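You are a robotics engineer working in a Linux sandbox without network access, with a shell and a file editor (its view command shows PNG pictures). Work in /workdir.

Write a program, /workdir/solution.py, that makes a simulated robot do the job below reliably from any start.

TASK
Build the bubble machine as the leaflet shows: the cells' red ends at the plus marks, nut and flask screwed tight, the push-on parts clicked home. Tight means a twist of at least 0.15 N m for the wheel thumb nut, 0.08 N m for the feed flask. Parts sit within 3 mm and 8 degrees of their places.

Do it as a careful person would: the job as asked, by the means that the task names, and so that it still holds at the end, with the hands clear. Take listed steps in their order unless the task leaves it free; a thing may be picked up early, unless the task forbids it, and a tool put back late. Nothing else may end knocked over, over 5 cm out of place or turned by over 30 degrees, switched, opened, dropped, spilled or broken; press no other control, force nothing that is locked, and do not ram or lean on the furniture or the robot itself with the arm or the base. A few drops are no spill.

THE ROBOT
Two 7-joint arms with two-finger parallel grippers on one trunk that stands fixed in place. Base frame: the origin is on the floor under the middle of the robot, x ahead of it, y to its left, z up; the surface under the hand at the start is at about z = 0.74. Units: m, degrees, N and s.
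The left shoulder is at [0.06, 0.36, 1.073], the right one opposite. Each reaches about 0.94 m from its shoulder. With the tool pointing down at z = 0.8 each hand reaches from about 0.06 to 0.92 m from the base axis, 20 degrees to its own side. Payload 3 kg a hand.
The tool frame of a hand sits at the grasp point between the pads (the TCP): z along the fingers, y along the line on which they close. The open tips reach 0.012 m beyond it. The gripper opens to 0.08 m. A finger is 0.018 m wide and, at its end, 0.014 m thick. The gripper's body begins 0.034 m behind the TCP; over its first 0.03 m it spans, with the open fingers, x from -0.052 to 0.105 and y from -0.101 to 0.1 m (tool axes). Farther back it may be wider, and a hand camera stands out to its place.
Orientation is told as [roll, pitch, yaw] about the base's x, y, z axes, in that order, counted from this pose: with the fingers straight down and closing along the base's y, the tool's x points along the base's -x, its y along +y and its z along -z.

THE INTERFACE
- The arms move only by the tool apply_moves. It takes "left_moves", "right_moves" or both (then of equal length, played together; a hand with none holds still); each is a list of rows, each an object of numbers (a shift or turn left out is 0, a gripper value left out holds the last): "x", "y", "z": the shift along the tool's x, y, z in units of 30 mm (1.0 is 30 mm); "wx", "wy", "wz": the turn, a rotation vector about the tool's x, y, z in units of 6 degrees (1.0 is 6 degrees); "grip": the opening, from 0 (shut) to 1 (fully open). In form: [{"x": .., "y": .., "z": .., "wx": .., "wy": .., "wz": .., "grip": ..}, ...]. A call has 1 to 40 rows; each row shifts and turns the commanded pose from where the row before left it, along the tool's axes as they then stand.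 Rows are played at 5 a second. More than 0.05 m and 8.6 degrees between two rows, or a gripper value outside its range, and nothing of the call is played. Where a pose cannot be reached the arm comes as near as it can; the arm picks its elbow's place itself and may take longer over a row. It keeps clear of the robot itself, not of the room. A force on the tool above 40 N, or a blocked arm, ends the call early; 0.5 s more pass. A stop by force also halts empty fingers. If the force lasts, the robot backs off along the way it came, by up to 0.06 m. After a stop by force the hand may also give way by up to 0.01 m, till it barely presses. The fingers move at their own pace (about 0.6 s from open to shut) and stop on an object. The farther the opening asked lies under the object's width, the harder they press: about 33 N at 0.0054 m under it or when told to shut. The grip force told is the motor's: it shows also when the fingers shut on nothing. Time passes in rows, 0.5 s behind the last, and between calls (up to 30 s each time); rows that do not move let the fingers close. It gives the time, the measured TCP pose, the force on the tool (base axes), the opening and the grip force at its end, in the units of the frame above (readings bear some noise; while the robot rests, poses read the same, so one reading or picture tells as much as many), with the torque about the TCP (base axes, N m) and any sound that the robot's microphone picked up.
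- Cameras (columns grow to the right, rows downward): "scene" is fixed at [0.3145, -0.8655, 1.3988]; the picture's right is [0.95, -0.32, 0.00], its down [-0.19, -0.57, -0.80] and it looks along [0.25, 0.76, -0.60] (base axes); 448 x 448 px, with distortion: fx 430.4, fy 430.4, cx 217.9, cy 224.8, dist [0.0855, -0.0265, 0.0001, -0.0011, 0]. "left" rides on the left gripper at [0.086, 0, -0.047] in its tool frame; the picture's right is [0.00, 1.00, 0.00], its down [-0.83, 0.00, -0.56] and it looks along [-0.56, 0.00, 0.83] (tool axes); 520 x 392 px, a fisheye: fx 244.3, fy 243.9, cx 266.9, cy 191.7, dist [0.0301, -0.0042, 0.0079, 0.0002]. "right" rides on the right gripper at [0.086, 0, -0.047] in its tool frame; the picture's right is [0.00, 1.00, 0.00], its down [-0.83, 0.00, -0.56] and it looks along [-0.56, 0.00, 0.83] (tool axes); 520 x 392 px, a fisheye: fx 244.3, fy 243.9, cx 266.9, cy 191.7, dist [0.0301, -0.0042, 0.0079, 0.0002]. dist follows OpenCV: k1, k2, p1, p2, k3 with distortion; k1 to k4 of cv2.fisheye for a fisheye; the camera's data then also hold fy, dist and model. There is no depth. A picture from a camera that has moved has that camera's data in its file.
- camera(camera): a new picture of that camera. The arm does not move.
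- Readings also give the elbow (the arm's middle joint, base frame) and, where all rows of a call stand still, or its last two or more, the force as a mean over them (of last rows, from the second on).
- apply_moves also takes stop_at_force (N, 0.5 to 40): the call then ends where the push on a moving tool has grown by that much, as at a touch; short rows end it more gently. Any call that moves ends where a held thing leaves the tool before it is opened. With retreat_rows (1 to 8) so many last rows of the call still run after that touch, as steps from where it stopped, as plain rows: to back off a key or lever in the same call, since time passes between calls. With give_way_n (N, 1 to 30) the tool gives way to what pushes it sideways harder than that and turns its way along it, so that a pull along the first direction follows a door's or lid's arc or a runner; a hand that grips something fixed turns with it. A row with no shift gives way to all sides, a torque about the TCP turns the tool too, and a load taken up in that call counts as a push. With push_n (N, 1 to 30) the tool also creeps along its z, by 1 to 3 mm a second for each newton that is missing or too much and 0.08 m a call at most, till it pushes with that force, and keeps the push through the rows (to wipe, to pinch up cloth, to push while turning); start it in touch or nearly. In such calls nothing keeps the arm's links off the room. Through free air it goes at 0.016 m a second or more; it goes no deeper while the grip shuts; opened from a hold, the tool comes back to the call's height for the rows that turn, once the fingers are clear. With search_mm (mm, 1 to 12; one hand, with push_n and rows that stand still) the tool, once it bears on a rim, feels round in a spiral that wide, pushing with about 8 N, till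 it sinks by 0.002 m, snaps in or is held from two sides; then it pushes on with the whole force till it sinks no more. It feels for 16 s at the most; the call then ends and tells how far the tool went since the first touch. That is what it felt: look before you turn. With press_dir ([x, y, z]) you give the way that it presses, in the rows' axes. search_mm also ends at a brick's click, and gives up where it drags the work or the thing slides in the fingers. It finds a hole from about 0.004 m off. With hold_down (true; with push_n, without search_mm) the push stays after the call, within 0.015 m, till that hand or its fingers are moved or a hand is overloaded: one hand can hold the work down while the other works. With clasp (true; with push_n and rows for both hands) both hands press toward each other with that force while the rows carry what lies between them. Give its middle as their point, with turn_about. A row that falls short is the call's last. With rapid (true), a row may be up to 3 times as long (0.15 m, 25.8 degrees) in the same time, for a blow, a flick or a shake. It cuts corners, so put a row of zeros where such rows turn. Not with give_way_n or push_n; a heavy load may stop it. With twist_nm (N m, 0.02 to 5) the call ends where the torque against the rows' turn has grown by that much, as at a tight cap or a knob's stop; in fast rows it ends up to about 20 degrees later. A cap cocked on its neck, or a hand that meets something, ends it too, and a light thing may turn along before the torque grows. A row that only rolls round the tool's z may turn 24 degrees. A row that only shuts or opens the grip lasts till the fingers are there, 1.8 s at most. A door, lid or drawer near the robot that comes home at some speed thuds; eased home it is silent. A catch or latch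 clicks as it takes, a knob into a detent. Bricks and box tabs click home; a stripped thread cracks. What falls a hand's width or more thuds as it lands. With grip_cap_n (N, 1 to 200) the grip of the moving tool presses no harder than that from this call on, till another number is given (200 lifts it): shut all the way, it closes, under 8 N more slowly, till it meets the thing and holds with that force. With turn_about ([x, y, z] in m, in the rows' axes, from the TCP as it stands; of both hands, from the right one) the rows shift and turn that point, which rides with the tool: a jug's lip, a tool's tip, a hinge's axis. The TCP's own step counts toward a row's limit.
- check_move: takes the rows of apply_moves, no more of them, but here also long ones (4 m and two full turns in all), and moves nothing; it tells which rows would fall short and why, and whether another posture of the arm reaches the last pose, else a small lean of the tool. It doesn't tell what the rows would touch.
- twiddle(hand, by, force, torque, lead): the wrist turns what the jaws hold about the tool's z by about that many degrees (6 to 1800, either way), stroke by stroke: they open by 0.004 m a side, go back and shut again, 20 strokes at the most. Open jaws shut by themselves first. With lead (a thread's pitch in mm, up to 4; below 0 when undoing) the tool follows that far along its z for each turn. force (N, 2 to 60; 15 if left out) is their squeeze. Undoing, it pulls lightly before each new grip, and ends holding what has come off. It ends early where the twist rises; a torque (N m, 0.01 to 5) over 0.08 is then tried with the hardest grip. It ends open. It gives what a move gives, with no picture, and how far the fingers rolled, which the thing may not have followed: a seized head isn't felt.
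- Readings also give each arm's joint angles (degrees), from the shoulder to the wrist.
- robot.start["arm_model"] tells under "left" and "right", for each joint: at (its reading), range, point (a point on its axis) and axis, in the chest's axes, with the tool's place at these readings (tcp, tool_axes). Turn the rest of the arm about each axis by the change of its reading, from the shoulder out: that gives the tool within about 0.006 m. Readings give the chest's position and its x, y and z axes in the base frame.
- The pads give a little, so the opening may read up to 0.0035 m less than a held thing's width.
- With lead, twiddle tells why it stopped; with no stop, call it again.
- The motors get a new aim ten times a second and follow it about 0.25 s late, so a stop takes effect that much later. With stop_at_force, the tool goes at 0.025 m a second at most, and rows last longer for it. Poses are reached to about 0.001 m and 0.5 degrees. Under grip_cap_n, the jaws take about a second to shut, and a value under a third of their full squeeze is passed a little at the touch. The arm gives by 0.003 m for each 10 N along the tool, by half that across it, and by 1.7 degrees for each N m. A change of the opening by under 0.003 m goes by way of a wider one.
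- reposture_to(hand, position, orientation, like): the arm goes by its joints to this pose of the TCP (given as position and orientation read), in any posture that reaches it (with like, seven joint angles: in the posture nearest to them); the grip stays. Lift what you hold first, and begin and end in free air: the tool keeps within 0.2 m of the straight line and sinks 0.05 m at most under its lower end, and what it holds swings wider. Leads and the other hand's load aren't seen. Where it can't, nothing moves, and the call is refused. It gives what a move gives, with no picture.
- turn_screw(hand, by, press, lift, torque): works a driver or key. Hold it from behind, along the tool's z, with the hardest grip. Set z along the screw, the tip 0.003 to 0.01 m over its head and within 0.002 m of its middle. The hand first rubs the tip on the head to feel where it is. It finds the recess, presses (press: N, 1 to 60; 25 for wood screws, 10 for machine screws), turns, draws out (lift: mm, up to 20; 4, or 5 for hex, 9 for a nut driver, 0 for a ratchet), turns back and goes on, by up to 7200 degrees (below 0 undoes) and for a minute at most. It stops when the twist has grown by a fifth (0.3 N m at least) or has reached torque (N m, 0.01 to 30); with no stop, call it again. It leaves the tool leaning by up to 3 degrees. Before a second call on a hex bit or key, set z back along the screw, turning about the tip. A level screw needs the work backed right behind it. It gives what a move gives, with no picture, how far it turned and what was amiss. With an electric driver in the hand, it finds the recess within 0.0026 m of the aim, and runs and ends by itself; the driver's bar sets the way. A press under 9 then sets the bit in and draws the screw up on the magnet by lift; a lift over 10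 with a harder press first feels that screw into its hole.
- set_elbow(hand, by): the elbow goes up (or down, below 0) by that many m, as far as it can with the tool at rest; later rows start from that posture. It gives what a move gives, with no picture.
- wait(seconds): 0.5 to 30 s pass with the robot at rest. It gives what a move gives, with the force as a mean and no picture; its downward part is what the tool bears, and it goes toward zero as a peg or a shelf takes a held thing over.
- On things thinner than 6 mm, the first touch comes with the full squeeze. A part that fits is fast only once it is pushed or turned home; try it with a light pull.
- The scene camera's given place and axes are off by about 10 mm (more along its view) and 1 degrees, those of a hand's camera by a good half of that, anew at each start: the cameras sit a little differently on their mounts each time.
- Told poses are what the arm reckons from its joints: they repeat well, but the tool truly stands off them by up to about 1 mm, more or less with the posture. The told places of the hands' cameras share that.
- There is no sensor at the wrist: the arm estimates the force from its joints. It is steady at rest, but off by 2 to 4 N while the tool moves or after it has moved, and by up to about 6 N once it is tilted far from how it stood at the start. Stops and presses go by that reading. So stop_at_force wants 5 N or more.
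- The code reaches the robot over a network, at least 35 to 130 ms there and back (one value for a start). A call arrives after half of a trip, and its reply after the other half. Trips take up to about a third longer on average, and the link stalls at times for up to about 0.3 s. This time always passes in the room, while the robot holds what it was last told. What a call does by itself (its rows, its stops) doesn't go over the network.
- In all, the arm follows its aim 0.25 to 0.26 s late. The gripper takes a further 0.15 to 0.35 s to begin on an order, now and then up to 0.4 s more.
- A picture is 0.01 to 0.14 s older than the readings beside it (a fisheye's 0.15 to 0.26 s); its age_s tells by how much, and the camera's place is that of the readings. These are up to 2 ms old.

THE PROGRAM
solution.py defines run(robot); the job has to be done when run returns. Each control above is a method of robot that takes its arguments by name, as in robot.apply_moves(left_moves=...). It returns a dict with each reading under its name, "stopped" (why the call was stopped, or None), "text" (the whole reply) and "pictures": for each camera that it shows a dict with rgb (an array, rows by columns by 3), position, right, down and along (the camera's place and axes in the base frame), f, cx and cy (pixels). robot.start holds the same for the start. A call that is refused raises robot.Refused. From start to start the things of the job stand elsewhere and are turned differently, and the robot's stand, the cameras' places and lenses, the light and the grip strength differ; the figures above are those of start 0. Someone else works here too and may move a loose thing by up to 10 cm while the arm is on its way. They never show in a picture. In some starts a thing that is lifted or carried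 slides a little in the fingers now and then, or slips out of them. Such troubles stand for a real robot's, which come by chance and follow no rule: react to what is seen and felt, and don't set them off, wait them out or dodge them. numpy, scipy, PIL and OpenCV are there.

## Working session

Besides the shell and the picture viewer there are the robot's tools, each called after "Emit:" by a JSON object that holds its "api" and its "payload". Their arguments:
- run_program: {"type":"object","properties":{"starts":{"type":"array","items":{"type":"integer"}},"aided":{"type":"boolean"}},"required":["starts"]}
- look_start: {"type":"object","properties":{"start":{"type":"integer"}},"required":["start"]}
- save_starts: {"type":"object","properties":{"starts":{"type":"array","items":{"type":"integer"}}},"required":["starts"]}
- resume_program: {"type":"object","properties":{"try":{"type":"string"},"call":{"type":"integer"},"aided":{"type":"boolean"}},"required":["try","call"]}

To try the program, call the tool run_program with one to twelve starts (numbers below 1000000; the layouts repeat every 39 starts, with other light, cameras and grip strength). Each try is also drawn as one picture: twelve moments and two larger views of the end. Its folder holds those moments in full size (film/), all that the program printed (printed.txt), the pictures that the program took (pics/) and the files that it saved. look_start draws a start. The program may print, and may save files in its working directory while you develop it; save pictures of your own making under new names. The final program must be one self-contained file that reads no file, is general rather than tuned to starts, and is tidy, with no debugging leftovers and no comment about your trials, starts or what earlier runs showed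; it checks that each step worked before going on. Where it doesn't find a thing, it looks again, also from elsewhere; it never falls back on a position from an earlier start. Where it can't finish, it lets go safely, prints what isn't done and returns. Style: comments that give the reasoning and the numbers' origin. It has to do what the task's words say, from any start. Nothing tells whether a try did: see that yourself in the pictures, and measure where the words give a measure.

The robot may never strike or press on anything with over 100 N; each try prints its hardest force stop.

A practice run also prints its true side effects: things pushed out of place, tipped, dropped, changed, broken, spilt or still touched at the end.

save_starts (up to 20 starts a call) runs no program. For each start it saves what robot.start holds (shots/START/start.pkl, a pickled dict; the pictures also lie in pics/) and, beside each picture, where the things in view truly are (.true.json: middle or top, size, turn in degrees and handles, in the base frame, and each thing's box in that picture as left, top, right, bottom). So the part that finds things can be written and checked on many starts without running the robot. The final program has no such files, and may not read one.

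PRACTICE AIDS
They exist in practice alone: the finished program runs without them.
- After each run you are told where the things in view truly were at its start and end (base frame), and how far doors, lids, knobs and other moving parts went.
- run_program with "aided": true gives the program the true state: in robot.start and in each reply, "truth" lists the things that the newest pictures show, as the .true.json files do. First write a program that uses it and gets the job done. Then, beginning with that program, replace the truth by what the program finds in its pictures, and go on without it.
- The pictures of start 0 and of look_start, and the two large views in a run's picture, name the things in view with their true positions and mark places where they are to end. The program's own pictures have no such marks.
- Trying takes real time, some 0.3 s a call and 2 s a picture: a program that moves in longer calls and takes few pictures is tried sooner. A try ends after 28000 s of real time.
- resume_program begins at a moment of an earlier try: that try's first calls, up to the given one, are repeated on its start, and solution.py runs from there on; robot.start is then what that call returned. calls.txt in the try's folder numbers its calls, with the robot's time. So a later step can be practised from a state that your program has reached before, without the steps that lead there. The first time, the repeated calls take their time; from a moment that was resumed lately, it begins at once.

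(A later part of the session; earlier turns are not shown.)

```bash
cd /workdir; cat src/70_fitter.py
```

```text
# ---------------------------------------------------------------- getting about and looking

class Scout:
    """The robot at its bench, as far as it travels and looks for things."""

    def __init__(self, robot):
        readings = dict(robot.start)
        self.robot, self.bench = robot, Bench()
        self.hands = [Hand(robot, side, readings) for side in ("right", "left")]

    def route(self, hand, goal):
        """A line of poses from straight over the hand to straight over a goal that clears all things by 20 mm.

        A part is carried as low as that allows, so that it can't fall far. An empty hand stays over the tallest loose
        part, wherever that may have been put.
        """
        line, points = [hand.aim, *hand.path([hand.aim, goal], 0.015, 6, ease=False)], self.bench.cloud()
        if hand.aim[:3, 2] @ goal[:3, 2] < 0.85:        # from one tilt to quite another it passes upright
            half = line[len(line) // 2]
            half = tool_pose(half[:3, 3], split_turn(half[:3, :3])[0])
            line = [hand.aim, *hand.path([hand.aim, half, goal], 0.015, 6, ease=False)]
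        tree, ends = KDTree(np.vstack([points, [9, 9, 9]])), [hand.aim[2, 3], goal[2, 3]]

        def at(pose, height):
            return hand.within_reach(raised(pose, height - pose[2, 3]), 5 * MM)

        def clear(pose):
            # room() looks no farther than the fingertips, so it is asked 25 mm lower as well.
            rooms = [room(pose, points), room(raised(pose, -25 * MM), points) + 15, over_table(pose, FULL_OPENING)]
            if hand.part:
                skin = carry(pose @ hand.hold, hand.part.shape.skin[::3])
                rooms += [tree.query(skin)[0].min() / MM, (skin[:, 2].min() - TABLE_Z) / MM]
            return min(rooms) > 20

        heights = np.linspace(*np.maximum(ends, TABLE_Z + 0.12), len(line))
        if hand.part:
            heights = np.r_[ends[0], np.full(len(line) - 2, min(ends)), ends[1]]
        for i, pose in enumerate(line):
            while heights[i] < 1.1 and not clear(at(pose, heights[i])):
                heights[i] += 0.01
        # It goes up once and down once, by ramps of 45 degrees that begin a step early.
        heights = np.minimum(np.maximum.accumulate(heights), np.maximum.accumulate(heights[::-1])[::-1])
        apart = abs(np.subtract.outer(*[np.arange(len(line))] * 2)) * np.linalg.norm((goal - hand.aim)[:2, 3]) / len(line)
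        heights = (heights - np.maximum(apart - 0.02, 0)).max(axis=1)
        return [at(pose, height) for pose, height in zip(line, heights)]

    def travel(self, hand, goal, opening=None):
        """Takes a hand to a pose. Among the things it comes down slowly, feeling for one that has been put in its way."""
        # A posture that has gone far awry is put right beforehand, and any other once the arm keeps falling short.
        for limit in (math.inf if hand.part else 100, 60, 0):
            if hand.awry() > limit:
                hand.untangle()
            line = self.route(hand, goal)
            low = goal[2, 3] < min(TABLE_Z + 0.17, line[-1][2, 3] - 5 * MM)
            reply = hand.move(line[0], line, *([] if low else [goal]), pace=STEADY if hand.part else BRISK, opening=opening)
            if not reply["stopped"]:
                hand.raise_elbow()
                if low and gap(hand.pose, line[-1])[0] < 4 * MM:
                    reply = hand.move(goal, pace=STEADY, stop_at_force=1.5 * TOUCH)
            if reply["stopped"]:
                raise Trouble(f"the {hand.side} hand was {reply['stopped']}")
            if gap(hand.pose, goal)[0] < 4 * MM:
                return
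            note("  short", gap(hand.pose, goal)[0] / MM, extra(reply), hand.read("joint angles"))  # dev
        raise Trouble(f"the {hand.side} hand couldn't reach its goal")

    def rest(self, hand):
        if gap(hand.aim, hand.rest)[0] > 0.02:
            self.travel(hand, hand.rest)

    def go(self, hand, goal, opening=None):
        """Takes a hand to a pose, once the other is out of the way."""
        for other in self.hands:
            if other is not hand:
                self.rest(other)
        self.travel(hand, goal, opening)

    def look_at(self, point, height=0.25, wrist=0.0, pitch=0.0, hand=None):
        """A view of a point from a camera about so high over it, or from as near as the hand may go."""
        hand = hand or self.hands[int(point[1] > 0)]
        axes = tool_pose((0, 0, 0), hand.easy_yaw(np.array(point)) + SIDES[hand.side] * wrist, pitch)
        # The clear part of the picture has its middle 25 degrees from the tool's z.
        sight = axes[:3, :3] @ turn("y", -25) @ UP
        eye = np.array([*point, TABLE_Z][:3]) + sight * height / sight[2]
        pose = shifted(axes, eye - carry(axes, CAMERA_MOUNT[:3, 3]))
        pose[0, 3] = max(pose[0, 3], 0.3)           # clear of the robot's trunk
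        points = self.bench.cloud()
        while room(raised(hand.within_reach(pose), -30 * MM), points) < 30:
            pose = raised(pose, 0.02)
        self.go(hand, hand.within_reach(pose), FULL_OPENING)
        return hand.look()

    def survey(self):
        """Finds the base, calibrates both cameras on it, and finds the leaflet and the parts."""
        bench = self.bench
        views = [View(self.robot.start["pictures"][hand.side], hand.lens, hand.pose, hand.opening * MM)
                 for hand in self.hands]
        for point in ((0.62, -0.05), (0.5, -0.25), (0.5, 0.15), (0.8, -0.1)):
            views.append(self.look_at(point, 0.4, 0, hand=self.hands[0]))
            bench.base.pose = find_plate(views)
            if bench.base.pose is not None:
                break
        else:
            raise Trouble("the base wasn't found")
        bench.leaflet.pose = find_leaflet(views, bench.base.pose)
        for hand in self.hands:
            views += self.calibrate_camera(hand)
            for x, y in ((0.15, 0.2), (0.15, 0.42), (-0.1, 0.42), (-0.1, 0.2)):
                views.append(self.look_at(bench.base.pose[:2, 3] + (x, SIDES[hand.side] * y), 0.27, 45, hand=hand))
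        bench.leaflet.pose = find_leaflet(views, bench.base.pose)
        bench.chart_top(views)
        bench.search(views)
        for part in bench.parts:            # till it is found, a part is in the way unawares
            if part.pose is None:
                self.find(part, needed=part.loose)

    def calibrate_camera(self, hand):
        """Looks at the base from four sides to find how the camera sits on the hand, and returns the views."""
        base = self.bench.base
        for _ in range(3):
            views = [self.look_at(base.pose[:2, 3], height, wrist, pitch, hand)
                     for height, wrist, pitch in ((0.22, -65, 0), (0.2, 0, 15), (0.26, 45, -15), (0.22, 95, 0))]
            pose = find_plate(views[1:2])
            pose, _ = calibrate(views, SHAPES["plate"], base.pose if pose is None else pose, (16, 12, 8, 5, 3, 2))
            pose, agreed = calibrate(views, base.shape, right_way_round(views, pose), (4, 3, 2, 2, 2))
            note("calibrated", hand.side, agreed, pose[:3, 3] / MM, yaw_of(pose), twist_of(hand.lens.error) / MM)  # dev
            if agreed > 0.6:
                base.pose = pose
                return views
            hand.lens.error = np.eye(4)
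            pose = find_plate(views[-1:])
            base.pose = base.pose if pose is None else pose
        raise Trouble(f"the {hand.side} camera couldn't be calibrated")

    def find_base(self):
        """Finds the base again after it has been moved, with all that is mounted on it."""
        bench, base = self.bench, self.bench.base
        for wrist in (0, 80, -60):
            views = [self.look_at(base.middle[:2], 0.33, wrist + more) for more in (0, 40)]
            flat = upright(*base.pose[:2, 3], TABLE_Z, yaw_of(base.pose))
            pose = match(views, SHAPES["plate"], [flat @ upright(0, 0, 0, yaw) for yaw in range(-45, 46, 3)], 0.12)[1]
            before = base.pose
            bench.place(base, fit(views, SHAPES["plate"], pose, FLAT, reaches=(8, 5, 3, 2))[0])
            if bench.measure_base(views[-1]):
                base.last_seen = None
                return
            bench.place(base, before)
        raise Trouble("the base wasn't found again")

    def look_round(self, point, wrists, height=0.25, pitch=0.0):
        """Views of a point from several sides, as far as a hand gets there; things that have gone are noticed."""
        views = []
        for wrist in wrists:
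            try:
                views.append(self.look_at(point, height, wrist, pitch))
                self.bench.notice(views[-1])
            except Trouble as trouble:
                print(f"{trouble}; looking from elsewhere")
        return views

    def look_closely(self, point):
        """Views of a point from close by and all round."""
        return self.look_round(point, (-110, 0, 110), 0.13, -12)

    def find(self, part, needed):
        """Looks for a part round where it was last seen, and all over the table if it is needed now."""
        last, views, tried = part.last_seen, [], []
        rounds = [] if last is None else [(last, [(last[:2], wrists)]) for wrists in ((-50, 70), (10, -110, 120))]
        if needed:
            tour = ((0.35, 0.15, 100), (0.35, 0.5, -30), (0.6, 0.58, 100), (0.85, 0.4, -30), (0.85, 0.1, 100), (0.6, 0.3, -30))
            rounds += [(None, [((x, side * y), (wrist,)) for x, y, wrist in tour]) for side in (-1, 1)]
        for near, lookouts in rounds:
            views += [view for point, wrists in lookouts for view in self.look_round(point, wrists)]
            spot = self.bench.locate(part, views, near, tried) if views else None
            if spot is not None and len(close := self.look_closely(spot)) > 1:
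                self.bench.identify(part, close, spot)
                if part.pose is not None:
                    return self.bench.measure_neighbours(part, close)
                views, tried = views + close, tried + [spot]
        part.last_seen = None


# ---------------------------------------------------------------- the work

class Fitter(Scout):
    """The robot at its bench, as it takes parts and mounts them."""

    def check_hold(self, hand, view):
        """Measures how the held part lies in the fingers, and returns whether the view shows that clearly.

        A slide along the fingers looks much like a shift toward the camera, so it is believed only where it is large.
        """
        shape, others, held, axes = hand.part.shape, self.bench.bodies(), view.tool @ hand.hold, view.tool[:3, :3]
        pose, agreed = max((fit([view], shape, shifted(held, slide * MM * axes[:, 2]), ALL_SIX, others,
                                (5, 3, 2, 2, 2, 2), axes, ((2 * MM, 0.3 * MM, 3 * MM), (0.005, 0.05, 0.05)))
                            for slide in (0, 3, 6)), key=lambda found: evidence([view], shape, found[0], others))
        slide = (carry(pose, shape.middle) - carry(held, shape.middle)) @ axes[:, 2]
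        swing = math.degrees(twist_of(pose @ inverse(held))[3:] @ axes[:, 1])
        if abs(slide) < 1.2 * MM and abs(swing) < 1.5:
            pose, agreed = fit([view], shape, held, ALL_SIX, others, (5, 3, 2, 2), axes,
                               ((2 * MM, 0.3 * MM, 0.4 * MM), (0.005, 0.01, 0.05)))
        note("  hold", agreed, slide / MM, swing, twist_of(inverse(view.tool) @ pose @ inverse(hand.hold)) / MM, hand.opening)  # dev
        if agreed > 0.3:
            hand.hold = inverse(view.tool) @ pose
        return agreed > 0.3

    def take(self, errand):
        """Looks at a part from close by and grips it; or returns False, where things lie otherwise than planned."""
        hand, part, grasp, bench = errand.hand, errand.part, errand.grasp, self.bench
        planned = part.pose
        behind = max(0.045, 0.03 - carry(grasp.hold, part.shape.crease_points)[:, 2].min())
        self.go(hand, backed(errand.take.tool, behind), errand.take.opening)
        view = hand.look()
        merit, pose = bench.measure(part, [view], [planned], 0.012)
        note("  hover", merit, misfit(part.kind, pose, planned))  # dev
        if merit < 0.45:            # from a slant or in the hand's shadow its paint may fail, and then its edges decide
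            pose, agreed = fit([view], part.shape, planned, FLAT, bench.bodies([part]))
            note("  edges", agreed, misfit(part.kind, pose, planned))  # dev
            if agreed < 0.65:
                part.lose()
                raise Trouble(f"{part} isn't where it was")
        part.pose = pose
        off, turned = misfit(part.kind, pose, planned)
        if bench.notice(view) or np.linalg.norm(off) > min(5, errand.take.room) or turned > 8:
            return False
        alike = min(pose @ repeats(part.kind), key=lambda same: gap(same, planned)[1])
        tool = (alike if KINDS[part.kind].repeat else pose) @ inverse(planned) @ errand.take.tool
        part.lose()
        hand.move(backed(tool, behind - 0.01), pace=GENTLE)
        if hand.feel(tool)["stopped"] and gap(hand.pose, tool)[0] > 2.5 * MM:
            raise Trouble(f"the fingers met something on their way down to {part}")
        hand.play([hand.aim], 0.0, grip_cap_n=KINDS[part.kind].squeeze)
        note("  grip", hand.opening, hand.read("grasp_force"), twist_of(inverse(tool) @ hand.pose) / MM)  # dev
        # The pads give by up to 3.5 mm, and foam by some more.
        if not max(1, grasp.width - 5) < hand.opening < grasp.width + 1.5:
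            hand.play([hand.aim], errand.take.opening)
            raise Trouble(f"the fingers didn't close on {part}")
        # Closing fingers bring the part to their middle and square to their pads.
        hand.part, hand.width = part, hand.opening
        hand.hold = shifted(grasp.hold, (inverse(hand.pose) @ tool)[:3, 3] * (1, 0, 1))
        arm_drop(hand)  # dev
        return True

    def lift(self, hand):
        """Lifts the held part gently, out of the rack, the stand or a socket."""
        reply = hand.move(raised(hand.aim, 25 * MM), pace=2 * GENTLE)
        if reply["stopped"]:
            raise Trouble(f"the {hand.side} hand was {reply['stopped']}")

    def let_go(self, hand, opening):
        """Opens the fingers and draws them back."""
        hand.part = None
        hand.play([hand.aim], opening)
        hand.move(backed(hand.aim, 0.045), pace=STEADY)

    def set_down(self, errand):
        """Sets the held part down on the table, by feel."""
        hand, part = errand.hand, errand.part
        self.lift(hand)
        self.go(hand, raised(errand.end @ inverse(hand.hold), 0.03))
        view = hand.look()
        self.bench.notice(view, hand.load)
        clear = self.check_hold(hand, view)
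        hand.feel(raised(errand.end @ inverse(hand.hold), -5 * MM))
        height = (hand.pose @ hand.hold - errand.end)[2, 3]
        note("  set down", (hand.pose @ hand.hold - errand.end)[:3, 3] / MM)  # dev
        part.pose = errand.end
        if errand.grasp.released is not errand.grasp.rest or not clear or abs(height) > 2.5 * MM:
            part.lose()
        self.let_go(hand, errand.leave.opening)

    def line_up(self, hand, parent, seat):
        """Brings the held part over its seat and measures both there."""
        bench, over = self.bench, (KINDS[hand.part.kind].depth + 14) * MM
        self.lift(hand)
        self.go(hand, raised(parent.pose @ seat @ inverse(hand.hold), over))
        view = hand.look()
        if not bench.measure_base(view, hand.load):
            bench.base.last_seen = bench.base.middle
            raise Trouble("the base isn't where it was")
        if not self.check_hold(hand, view):
            raise Trouble(f"{hand.part} has turned in the fingers")
        if parent is not bench.base:
            bench.measure_mounted(parent, view, hand.load)

    def slide_home(self, hand, goal):
        """Lowers the held part into its seat and returns whether it went home; a screwed one only meets its thread."""
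        kind = KINDS[hand.part.kind]

        def home():
            return (hand.pose - goal)[2, 3] / MM < (kind.depth - 4 if kind.torque else 2.5)

        def clicked(reply):
            note("   ", (hand.pose - goal)[:3, 3] / MM, hand.read("force"), extra(reply)[:70])  # dev
            return kind.snaps and ("snap" in reply["text"] or "click" in reply["text"])

        if hand.aim[2, 3] > goal[2, 3] + (kind.depth + 8) * MM:
            hand.move(raised(goal, (kind.depth + 8) * MM), raised(goal, (kind.depth + 4) * MM), pace=GENTLE)
        done = clicked(hand.feel(raised(goal, -3 * MM)))
        if kind.snaps and not done:
            done = clicked(hand.press(14))
        if not done and not home():
            done = clicked(hand.press(14 if kind.snaps else 8, search_mm=3))
        if kind.snaps and not done:
            done = clicked(hand.press(25))
        return done or home()

    def screw_tight(self, hand, goal):
        """Turns the held nut or flask down its thread. One that binds before half the way is undone and held again."""
        part, kind, rolled = hand.part, KINDS[hand.part.kind], 0
        to_go = 360 * (hand.pose - goal)[2, 3] / MM / kind.lead
        to_go *= dev_undo(part)  # dev
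        hand.part = None            # the thread holds it from here on
        for _ in range(5):
            reply = hand.call("twiddle", hand=hand.side, by=1800, lead=kind.lead, torque=kind.torque)
            hand.aim, rolled = hand.pose, rolled + reply["fingers rolled"]
            note("  twiddle", to_go, (hand.pose - goal)[:3, 3] / MM, hand.read("force"), hand.opening, extra(reply), hub_truth(hand))  # dev
            if reply["stopped"]:
                break
        if "torque asked" in str(reply["stopped"]) and rolled > to_go / 2:
            return True
        for _ in range(5):
            reply = hand.call("twiddle", hand=hand.side, by=-1800, lead=-kind.lead, torque=2 * kind.torque)
            hand.aim = hand.pose
            note("  undo", (hand.pose - goal)[:3, 3] / MM, hand.read("force"), hand.opening, extra(reply))  # dev
            if hand.opening < kind.width + 1.5:
                hand.part = part
                self.lift(hand)
                hand.unwind()
                return False
        raise Trouble(f"{part} turns neither tight nor loose")

    def mount(self, errand):
        """Puts the held part on its seat, lets go and checks by a picture that it sits there."""
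        hand, part, bench = errand.hand, errand.part, self.bench
        kind, (_, parent, _) = KINDS[part.kind], bench.open_step()
        seat = inverse(parent.pose) @ errand.end
        # One that has dropped into its seat may have caught there, so it isn't pulled out but only pushed home.
        off, turned = misfit(part.kind, hand.pose @ hand.hold, errand.end)
        in_seat = math.hypot(*off[:2]) < 2 and off[2] < kind.depth - 4 and turned < 6
        if in_seat:
            seat = min(seat @ repeats(part.kind), key=lambda same: gap(parent.pose @ same, hand.pose @ hand.hold)[1])
        for attempt in range(3):
            if attempt or not in_seat:
                self.line_up(hand, parent, seat)
            goal = parent.pose @ seat @ inverse(hand.hold)
            if self.slide_home(hand, goal) and (not kind.torque or self.screw_tight(hand, goal)):
                break
        else:
            raise Trouble(f"{part} wouldn't go home")
        part.parent, part.number = parent, errand.number
        bench.place(part, parent.pose @ seat)
        self.let_go(hand, errand.leave.opening)
        if kind.torque:
            hand.unwind()
        view = hand.look()
        bench.measure_base(view)
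        if parent is not bench.base:
            bench.measure_mounted(parent, view)
        if not bench.sits_right(part, [view]):
            self.inspect(part)

    def inspect(self, part):
        """Looks at a mounted part from three sides. If it isn't on its seat, it counts as loose again."""
        views = self.look_closely(part.middle)
        if views and not self.bench.sits_right(part, views):
            print(f"{part} doesn't sit right")
            note("UNMOUNT", part.kind)  # dev
            part.lose()

    def straighten_wheel(self):
        """Turns the free hub by a wand's socket till two of its pins lie along the base, as the leaflet shows."""
        bench, hub = self.bench, self.bench.named("hub")
        # The pads keep outside the nut's flange, which covers the inner third of the sockets.
        grasps = [Grasp(inverse(tool_pose((10 * MM, 0, 14 * MM), yaw)), KINDS["wand"].width) for yaw in (0, 180)]
        for _ in range(3):
            view = self.look_at(hub.middle, 0.155)
            if bench.measure_base(view):
                bench.measure_mounted(hub, view)
            # The strokes that screw the nut on turn the hub back the other way, by about 2 degrees in all.
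            turned = wrap(yaw_of(inverse(bench.base.pose) @ hub.pose) + 2, 60)
            note("wheel", turned, hub_truth(self.hands[0]))  # dev
            if abs(turned) < 2:
                return
            planners = [Planner(self.hands, bench, part) for part in bench.parts if part.kind == "wand"]
            stop, hand = min(((planner.best_stop(hand, planner.part.pose, grasp, LEAVING), hand)
                              for planner, hand, grasp in itertools.product(planners, self.hands, grasps)),
                             key=lambda option: option[0].cost)
            if stop.cost == math.inf:
                raise Trouble("no hand reaches the wheel")
            self.go(hand, backed(stop.tool, 0.03), stop.opening)
            if not hand.feel(stop.tool)["stopped"]:
                hand.play([hand.aim], 0.0, grip_cap_n=12)
                arc = [hub.pose @ upright(0, 0, 0, -share * turned) for share in np.linspace(0, 1, 5)[1:]]
                reply = hand.move(*(pose @ inverse(hub.pose) @ stop.tool for pose in arc), pace=MM, stop_at_force=TOUCH)
                note("  turned", extra(reply), hand.read("force"), hand.opening)  # dev
                bench.place(hub, arc[-1])
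            self.let_go(hand, stop.opening)

    def recover(self, errand):
        """After trouble: sets down a part that is still held, and lifts the hand clear."""
        hand = errand.hand
        for _ in range(2):
            try:
                hand.call("wait", seconds=1.0)
                hand.aim = hand.pose
                if hand.part:
                    aside = Planner(self.hands, self.bench, hand.part).set_down(hand, errand.grasp, errand.take)
                    if aside.leave.cost < math.inf:
                        return self.set_down(aside)
                break
            except Trouble as trouble:
                print(trouble)
                note("TROUBLE 2", trouble)  # dev
        self.free(hand)

    def free(self, hand):
        """Lifts a hand clear. What is still between its fingers is first set down on whatever is below."""
        hand.aim = hand.pose
        if hand.opening > 1 and hand.read("grasp_force") > 5:
            if hand.part:
                hand.part.lose(hand.pose[:3, 3])
            hand.part = None
            hand.feel(raised(hand.aim, TABLE_Z + FINGERTIPS * MM - hand.aim[2, 3]))
            hand.play([hand.aim], hand.opening + LEAVING[1])
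        hand.move(backed(hand.aim, 0.045), pace=STEADY)

    def carry_out(self, errand):
        """Runs an errand, and puts things in order again if it goes wrong."""
        note(errand.part.kind, "RELAY" if errand.number is None else "mount", errand.hand.side, errand.take.cost, errand.leave.cost, errand.take.opening, errand.leave.opening, errand.take.tool[:3, 3] / MM, errand.leave.tool[:3, 3] / MM, 180 - lean_of(errand.take.tool), 180 - lean_of(errand.leave.tool), errand.grasp.width, lean_of(errand.grasp.released), lean_of(errand.grasp.rest))  # dev
        stop = errand.take
        try:
            if self.take(errand):
                stop = errand.leave
                (self.set_down if errand.number is None else self.mount)(errand)
        except Trouble as trouble:
            print(f"{trouble}; trying again")
            self.bench.failures.append(stop.tool)
            note("TROUBLE", trouble)  # dev
            self.recover(errand)

    def choose_errand(self, kind, parent, seats, foresee):
        """The next errand of a step. Parts that lie on the machine go first, then those that it would grow over."""
        bench = self.bench
        seats = {number: parent.pose @ seat for number, seat in seats.items()}
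        for part in bench.strays() + (in_shadow(self.hands, bench) if foresee else []):
            errand = next_errand(self.hands, bench, [part], seats if part.kind == kind else None)
            if errand:
                return errand
        return next_errand(self.hands, bench, [part for part in bench.parts if part.kind == kind and part.loose], seats)

    def build(self):
        """Works through the leaflet's steps. Each part gets a few tries to spare for detours and mishaps."""
        bench, tries = self.bench, collections.Counter()
        while step := bench.open_step():
            kind, _, seats = step
            tries[kind, len(seats)] += 1
            if tries[kind, len(seats)] > 12:
                if dev_skip(bench, step): continue  # dev
                raise Trouble(f"{bench.named(kind)} couldn't be mounted")
            try:
                if bench.base.last_seen is not None:
                    self.find_base()
                for part in bench.parts:
                    if part.pose is None:
                        self.find(part, needed=part.kind == kind)
                if kind == "nut":
                    self.straighten_wheel()
                # Gearbox and hub are where the machine grows higher and wider than the hand's body passes.
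                errand = self.choose_errand(*step, foresee=kind in ("gearbox", "hub") and tries[kind, 1] < 6)
                if errand is None:
                    # What can't be taken as it is thought to lie gets another look.
                    tries[kind, len(seats)] += 3
                    note("NO ERRAND", kind)  # dev
                    for part in bench.things():
                        if part.kind == kind and part.loose:
                            part.lose()
                else:
                    self.carry_out(errand)
            except Trouble as trouble:
                print(f"{trouble}; trying again")
                note("TROUBLE 3", trouble)  # dev
                for hand in self.hands:
                    self.free(hand)
        dev_end(self)  # dev

    def leave(self):
        """Takes both hands out of the way, empty."""
        for hand in self.hands:
            with contextlib.suppress(Trouble, self.robot.Refused):
                self.free(hand)
                self.rest(hand)


def run(robot):
    robot = Recorder(robot)  # dev
    fitter = Fitter(robot)
    try:
        fitter.survey()
        fitter.build()
    except (Trouble, robot.Refused) as trouble:
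        print(f"Stopped: {trouble}")
    fitter.leave()
    undone = [KINDS[part.kind].name for part in fitter.bench.parts if part.loose]
    print(f"Not mounted: {', '.join(undone)}." if undone else "The bubble machine is built.")
```

```bash
cd /workdir; for r in runs/013_*; do echo "== $r"; cat $r/printed.txt | head -12; grep -E "twiddle|UNTANGLE|short|TROUBLE|RELAY|UNMOUNT|NO ERRAND|undo|wheel " $r/notes.txt | cut -c1-200; done | head -220
```

```text
== runs/013_start42
The bubble machine is built.
 76 cover RELAY right 1.49 5.19 54 46 [403.3 -26.7 759.1] [645.0 -600.0 759.1] 0.00 0.00 32 0.00 0.00
145 wand RELAY right 3.07 1.41 36 28 [649.8 -211.7 759.0] [732.4 -530.5 759.0] 0.00 0.00 14 0.00 0.00
217   short 4.85  [-7.9 -36.6 -23.7 151.6 -15.9 63.4 -20.0]
413 wheel 2.71 
423 wheel 0.89 
438   twiddle 2012.77 [-1.4 1.5 2.7] [0.00 0.30 -0.10] 41.80 fingers rolled: 1080.0 | strokes: 7 
439   twiddle 2012.77 [-0.3 1.0 1.7] [1.3 1.4 -0.2] 41.80 fingers rolled: 940.0 | strokes: 6 
440   twiddle 2012.77 [0.5 0.4 1.4] [1.4 1.3 -0.1] 42.60 fingers rolled: 136.0 | strokes: 3 | stopped: the twist at the wrist rose to the torque asked for 
477   twiddle 471.02 [0.22 0.36 -0.47] [2.2 -0.5 -0.1] 51.30 fingers rolled: 515.0 | strokes: 6 | stopped: the twist at the wrist rose to the torque asked for 
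== runs/013_start49
The bubble machine is built.
131 wand RELAY right 2.57 1.49 36 28 [465.1 -183.1 759.0] [481.7 -563.0 759.0] 0.00 0.00 14 0.00 0.00
389 wheel 3.17 
399 wheel -0.05 
414   twiddle 2210.09 [-0.7 -1.0 3.4] [1.8 0.1 0.6] 41.80 fingers rolled: 1070.0 | strokes: 7 
415   twiddle 2210.09 [0.04 0.14 0.24] [2.2 0.5 0.5] 41.80 fingers rolled: 900.0 | strokes: 6 
416   twiddle 2210.09 [-0.26 -1.16 -0.16] [1.3 0.6 -0.1] 41.80 fingers rolled: 199.0 | strokes: 4 | stopped: the twist at the wrist rose to the torque asked for 
452   twiddle 462.05 [0.6 1.0 -1.4] [2.0 0.5 0.0] 51.30 fingers rolled: 492.0 | strokes: 5 | stopped: the twist at the wrist rose to the torque asked for 
== runs/013_start53
The bubble machine is built.
 56 cell RELAY left 2.92 2.57 72 64 [576.7 165.6 753.8] [557.5 475.7 753.8] 0.00 0.00 50 90.00 90.00
 88 cell RELAY left 2.69 3.41 35 27 [441.3 242.6 753.8] [605.0 518.7 753.8] 0.00 0.00 13 90.00 90.00
159 flask RELAY left 2.84 1.59 56 48 [813.0 64.5 798.7] [796.3 387.7 798.7] 15.00 15.00 34 0.00 0.00
173 wand RELAY right 2.40 1.57 36 28 [480.3 -85.9 759.0] [641.6 -465.0 759.0] 0.00 0.00 14 0.00 0.00
188 arm RELAY right 3.25 3.64 51 43 [779.4 -71.3 756.1] [804.4 -433.1 756.1] 15.00 15.00 29 0.00 0.00
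312   short 4.03  [-8.9 -34.7 -23.2 151.2 -14.7 62.2 -21.4]
452 wheel 6.52 
462 wheel 0.77 
477   twiddle 2170.29 [-0.2 0.3 5.4] [1.00 -0.80 0.40] 41.80 fingers rolled: 1070.0 | strokes: 7 
478   twiddle 2170.29 [0.8 -0.2 4.1] [0.30 0.40 -0.90] 41.80 fingers rolled: 900.0 | strokes: 6 
479   twiddle 2170.29 [-0.4 -1.3 5.8] [-0.60 0.00 -0.40] 42.00 fingers rolled: 237.0 | strokes: 4 | stopped: the twist at the wrist rose to the torque asked for 
516   twiddle 333.47 [-0.15 -1.15 -0.92] [2.6 -2.5 1.4] 51.20 fingers rolled: 524.0 | strokes: 6 | stopped: the twist at the wrist rose to the torque asked for 
== runs/013_start55
The bubble machine is built.
130 flask RELAY left 2.15 1.58 56 48 [801.0 67.3 770.6] [760.4 497.7 770.6] 15.00 15.00 34 0.00 0.00
217 duct RELAY left 2.05 1.18 78 70 [853.0 388.9 775.4] [803.8 363.6 775.4] 15.00 15.00 56 0.00 0.00
268   short 5.30  [-23.6 -34.1 -10.1 153.3 -6.0 60.2 -28.8]
402 wheel 6.81 
412 wheel -0.03 
428   twiddle 2008.26 [-0.9 1.0 3.0] [-0.3 1.7 -1.2] 41.80 fingers rolled: 1100.0 | strokes: 7 
429   twiddle 2008.26 [-0.86 0.33 0.18] [0.3 1.1 -1.4] 41.80 fingers rolled: 900.0 | strokes: 6 
430   twiddle 2008.26 [-0.26 -0.47 -0.12] [-0.4 1.9 -0.2] 41.80 fingers rolled: 136.0 | strokes: 3 | stopped: the twist at the wrist rose to the torque asked for 
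469   twiddle 382.24 [0.1 -1.7 -0.4] [0.2 -0.9 -1.4] 51.30 fingers rolled: 482.0 | strokes: 5 | stopped: the twist at the wrist rose to the torque asked for 
== runs/013_start56
the battery cell slipped out of the fingers; trying again
the bubble wand slipped out of the fingers; trying again
The bubble machine is built.
 65 TROUBLE the battery cell slipped out of the fingers
 85 cover RELAY left 2.32 4.87 54 46 [442.0 -4.0 759.1] [544.3 417.5 759.1] 0.00 0.00 32 0.00 0.00
120 cell RELAY right 3.84 3.03 72 64 [511.0 186.3 763.8] [675.0 -255.0 757.8] 0.00 0.00 50 90.00 90.00
190 wand RELAY right 3.44 1.01 36 28 [518.2 -170.7 758.5] [684.3 -238.8 758.5] 7.50 7.50 14 0.00 0.00
205 arm RELAY right 2.12 3.56 40 32 [719.1 -3.8 755.0] [665.0 -392.3 755.0] 0.00 0.00 18 0.00 0.00
429 TROUBLE the bubble wand slipped out of the fingers
468 wand RELAY right 3.43 8.74 36 28 [809.4 -285.6 758.9] [704.8 -261.2 758.9] 15.00 15.00 14 0.00 0.00
506 wheel 6.07 
518 wheel 0.60 
534   twiddle 2071.07 [1.0 1.4 3.6] [0.60 -0.70 0.50] 41.80 fingers rolled: 1070.0 | strokes: 7 
535   twiddle 2071.07 [0.2 0.9 2.3] [-0.40 -0.50 -0.20] 41.80 fingers rolled: 900.0 | strokes: 6 
536   twiddle 2071.07 [0.3 0.7 2.1] [-0.40 1.20 0.00] 41.80 fingers rolled: 209.0 | strokes: 4 | stopped: the twist at the wrist rose to the torque asked for 
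573   twiddle 405.07 [0.5 -0.2 -2.0] [-1.2 -1.4 -0.2] 51.40 fingers rolled: 493.0 | strokes: 5 | stopped: the twist at the wrist rose to the torque asked for 
== runs/013_start57
the fan has turned in the fingers; trying again
The bubble machine is built.
130 wand RELAY right 3.64 1.19 36 28 [861.1 -246.2 758.9] [728.8 -449.8 758.9] 15.00 15.00 14 0.00 0.00
144 arm RELAY right 2.50 4.21 51 43 [775.7 -148.0 756.0] [637.5 -510.9 756.0] 0.00 0.00 29 0.00 0.00
207 TROUBLE the fan has turned in the fingers
445 wheel 2.70 
455 wheel -0.24 
470   twiddle 2108.20 [0.2 -1.5 4.2] [0.6 -0.1 -1.3] 41.90 fingers rolled: 1120.0 | strokes: 7 
471   twiddle 2108.20 [-0.7 -1.2 2.2] [0.4 1.8 -0.9] 41.90 fingers rolled: 900.0 | strokes: 6 
472   twiddle 2108.20 [-0.5 -0.9 2.4] [0.2 1.4 0.0] 41.60 fingers rolled: 135.0 | strokes: 3 | stopped: the twist at the wrist rose to the torque asked for 
510   twiddle 436.63 [1.1 1.3 -0.7] [0.6 2.5 -0.3] 51.20 fingers rolled: 534.0 | strokes: 6 | stopped: the twist at the wrist rose to the torque asked for 
== runs/013_start60
The bubble machine is built.
 55 cell RELAY right 11.40 3.01 27 27 [472.4 -12.5 758.8] [615.0 -570.0 758.8] 0.00 0.00 13 90.00 90.00
 89 duct RELAY right 2.17 1.97 78 70 [655.2 52.7 775.4] [666.2 -626.4 775.4] 15.00 15.00 56 0.00 0.00
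103 cell RELAY left 2.72 5.46 35 27 [569.4 32.6 753.8] [510.0 330.0 753.8] 0.00 0.00 13 90.00 90.00
395 wand RELAY right 3.83 7.10 36 28 [770.2 -373.8 758.3] [773.5 -435.3 758.3] 22.50 22.50 14 0.00 0.00
430 wheel 9.33 
440 wheel 0.26 
455   twiddle 2116.94 [-0.1 -0.1 4.0] [-0.50 0.60 0.60] 42.60 fingers rolled: 1040.0 | strokes: 7 
456   twiddle 2116.94 [-0.5 -0.1 3.5] [-0.90 0.40 0.70] 42.60 fingers rolled: 900.0 | strokes: 6 
457   twiddle 2116.94 [-0.2 -0.0 3.3] [-0.70 0.20 -0.20] 42.40 fingers rolled: 283.0 | strokes: 4 | stopped: the twist at the wrist rose to the torque asked for 
494   twiddle 439.47 [-0.22 0.03 0.26] [-1.10 -0.80 0.00] 51.00 fingers rolled: 483.0 | strokes: 5 | stopped: the twist at the wrist rose to the torque asked for 
== runs/013_start61
the fingers didn't close on the battery cell; trying again
the bubble wand slipped out of the fingers; trying again
the bubble wand slipped out of the fingers; trying again
The bubble machine is built.
 56 cell RELAY left 3.04 2.67 72 64 [481.3 128.1 761.8] [597.6 448.6 755.8] 15.00 15.00 50 90.00 90.00
 64 TROUBLE the fingers didn't close on the battery cell
120 cover RELAY left 1.75 4.90 54 46 [472.0 -9.0 759.1] [555.0 465.0 759.1] 0.00 0.00 32 0.00 0.00
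193 flask RELAY right 1.94 1.63 56 48 [726.8 -28.2 772.3] [700.4 -542.7 772.3] 7.50 7.50 34 0.00 0.00
209 wand RELAY right 2.80 1.65 36 28 [488.2 -100.4 759.0] [532.0 -571.7 759.0] 0.00 0.00 14 0.00 0.00
361 TROUBLE the bubble wand slipped out of the fingers
426 TROUBLE the bubble wand slipped out of the fingers
522 wheel 3.89 
532 wheel -0.12 
547   twiddle 1980.40 [-0.2 0.4 4.6] [1.20 0.50 -0.10] 42.20 fingers rolled: 1100.0 | strokes: 7 
548   twiddle 1980.40 [-1.0 0.1 3.0] [0.90 -0.50 0.00] 42.20 fingers rolled: 900.0 | strokes: 6 
549   twiddle 1980.40 [-0.7 1.0 3.0] [0.10 0.50 0.20] 41.90 fingers rolled: 185.0 | strokes: 4 | stopped: the twist at the wrist rose to the torque asked for 
585   twiddle 436.70 [0.40 0.53 -0.36] [0.20 -0.20 -0.50] 51.20 fingers rolled: 493.0 | strokes: 5 | stopped: the twist at the wrist rose to the torque asked for 
== runs/013_start68
the battery cell isn't where it was; trying again
the battery cover slipped out of the fingers; trying again
the wheel hub slipped out of the fingers; trying again
The bubble machine is built.
 61 TROUBLE the battery cell isn't where it was
 99 cell RELAY left 6.33 2.41 72 64 [322.9 328.8 758.1] [438.7 557.1 758.1] 45.00 45.00 50 90.00 90.00
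160 TROUBLE the battery cover slipped out of the fingers
202 arm RELAY right 2.57 3.30 51 43 [658.2 -183.0 755.0] [710.6 -434.8 755.0] 0.00 0.00 29 0.00 0.00
310 wick RELAY left 1.86 1.54 48 40 [368.3 442.8 769.0] [454.6 477.3 769.0] 7.50 7.50 26 0.00 0.00
352 TROUBLE the wheel hub slipped out of the fingers
479 wand RELAY right 2.70 6.77 36 28 [389.6 -456.4 759.0] [428.0 -508.3 759.0] 0.00 0.00 14 0.00 0.00
515 wheel 5.37 
525 wheel -0.21 
541   twiddle 2089.15 [0.8 -0.6 5.4] [0.30 -0.50 0.10] 42.10 fingers rolled: 1050.0 | strokes: 7 
542   twiddle 2089.15 [2.4 -0.6 5.5] [0.5 -1.9 -0.4] 42.10 fingers rolled: 900.0 | strokes: 6 
543   twiddle 2089.15 [2.5 0.1 5.8] [1.10 -1.00 -0.30] 42.80 fingers rolled: 308.0 | strokes: 4 | stopped: the twist at the wrist rose to the torque asked for 
579   twiddle 510.67 [0.56 0.56 -0.54] [0.1 -1.3 1.7] 51.20 fingers rolled: 502.0 | strokes: 5 | stopped: the twist at the wrist rose to the torque asked for 
== runs/013_start69
The bubble machine is built.
 56 cell RELAY left 2.30 2.42 72 64 [455.4 191.4 753.8] [655.0 285.0 753.8] 0.00 0.00 50 90.00 90.00
 88 cell RELAY left 4.62 2.29 35 27 [575.0 127.7 759.8] [730.0 263.7 753.8] 0.00 0.00 13 90.00 90.00
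158 arm RELAY right 3.26 4.35 51 43 [787.0 -150.9 755.7] [746.6 -603.5 755.7] 22.50 22.50 29 0.00 0.00
208 fan RELAY left 3.39 1.08 37 29 [843.5 225.9 768.2] [791.9 288.1 768.2] 15.00 15.00 15 0.00 0.00
426 wheel 4.03 
436 wheel 0.76 
451   twiddle 2131.52 [-0.4 0.3 3.5] [-0.70 -0.30 -0.80] 42.00 fingers rolled: 1100.0 | strokes: 7 
452   twiddle 2131.52 [-0.7 -0.0 2.4] [-1.8 -0.5 -2.2] 41.60 fingers rolled: 900.0 | strokes: 6 
453   twiddle 2131.52 [-0.9 -0.4 2.6] [-0.20 -0.50 -0.80] 41.60 fingers rolled: 135.0 | strokes: 3 | stopped: the twist at the wrist rose to the torque asked for 
491   twiddle 430.48 [-0.2 -1.0 -1.2] [-0.4 1.5 1.3] 51.40 fingers rolled: 514.0 | strokes: 6 | stopped: the twist at the wrist rose to the torque asked for 
== runs/013_start72
the bubble wand isn't where it was; trying again
The bubble machine is built.
 73 cell RELAY left 2.35 2.97 35 27 [509.0 155.8 753.8] [555.0 195.0 753.8] 0.00 0.00 13 90.00 90.00
146 wand RELAY right 3.75 0.97 36 28 [534.3 -259.8 758.5] [534.3 -328.8 758.5] 7.50 7.50 14 0.00 0.00
161 arm RELAY left 2.70 4.25 51 43 [679.2 -105.4 755.0] [574.6 197.9 755.0] 0.00 0.00 29 0.00 0.00
347 TROUBLE the bubble wand isn't where it was
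442 wheel 2.99 
454 wheel 0.82 
469   twiddle 2110.00 [-1.4 0.3 3.2] [0.5 -1.4 -0.4] 41.80 fingers rolled: 1100.0 | strokes: 7 
470   twiddle 2110.00 [-1.17 0.82 0.96] [-0.10 -0.60 -0.70] 41.80 fingers rolled: 900.0 | strokes: 6 
471   twiddle 2110.00 [-0.87 0.62 1.06] [0.4 -0.8 -1.5] 41.80 fingers rolled: 136.0 | strokes: 3 | stopped: the twist at the wrist rose to the torque asked for 
510   twiddle 407.69 [-0.5 -1.3 -1.3] [-1.20 0.30 0.90] 51.10 fingers rolled: 483.0 | strokes: 5 | stopped: the twist at the wrist rose to the torque asked for 
== runs/013_start77
The bubble machine is built.
 56 cell RELAY left 4.41 2.56 64 64 [432.8 141.7 754.8] [555.0 420.0 754.8] 0.00 0.00 50 90.00 90.00
 88 cell RELAY left 4.51 2.75 35 27 [518.2 100.8 762.2] [554.3 361.2 757.7] 3.80 7.50 13 90.00 90.00
121   short 5.20  [-26.1 -34.2 -6.9 152.4 -4.6 61.5 -29.5]
158 wand RELAY right 3.00 1.22 36 28 [726.7 -232.4 759.0] [717.7 -535.0 759.0] 0.00 0.00 14 0.00 0.00
172 arm RELAY right 2.75 3.98 51 43 [795.0 -105.8 755.7] [668.8 -597.7 755.7] 22.50 22.50 29 0.00 0.00
206 motor RELAY left 3.22 1.69 46 38 [835.8 83.7 758.2] [792.5 214.3 758.2] 22.50 22.50 24 0.00 0.00
293 wick RELAY left 3.97 5.84 48 40 [882.6 102.1 775.3] [792.5 214.3 775.3] 30.00 30.00 26 0.00 0.00
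457 wheel 6.51 
467 wheel -0.57 
482   twiddle 2173.29 [-1.0 0.2 3.6] [-0.8 0.5 -1.9] 42.40 fingers rolled: 1080.0 | strokes: 7 
483   twiddle 2173.29 [-1.4 -0.0 2.3] [-1.2 -0.9 -2.1] 42.40 fingers rolled: 900.0 | strokes: 6 
484   twiddle 2173.29 [-1.3 -1.0 2.2] [0.4 -0.9 -1.3] 42.40 fingers rolled: 210.0 | strokes: 4 | stopped: the twist at the wrist rose to the torque asked for 
521   twiddle 442.04 [-2.2 0.2 0.9] [-0.30 0.10 0.70] 51.00 fingers rolled: 515.0 | strokes: 6 | stopped: the twist at the wrist rose to the torque asked for 
```

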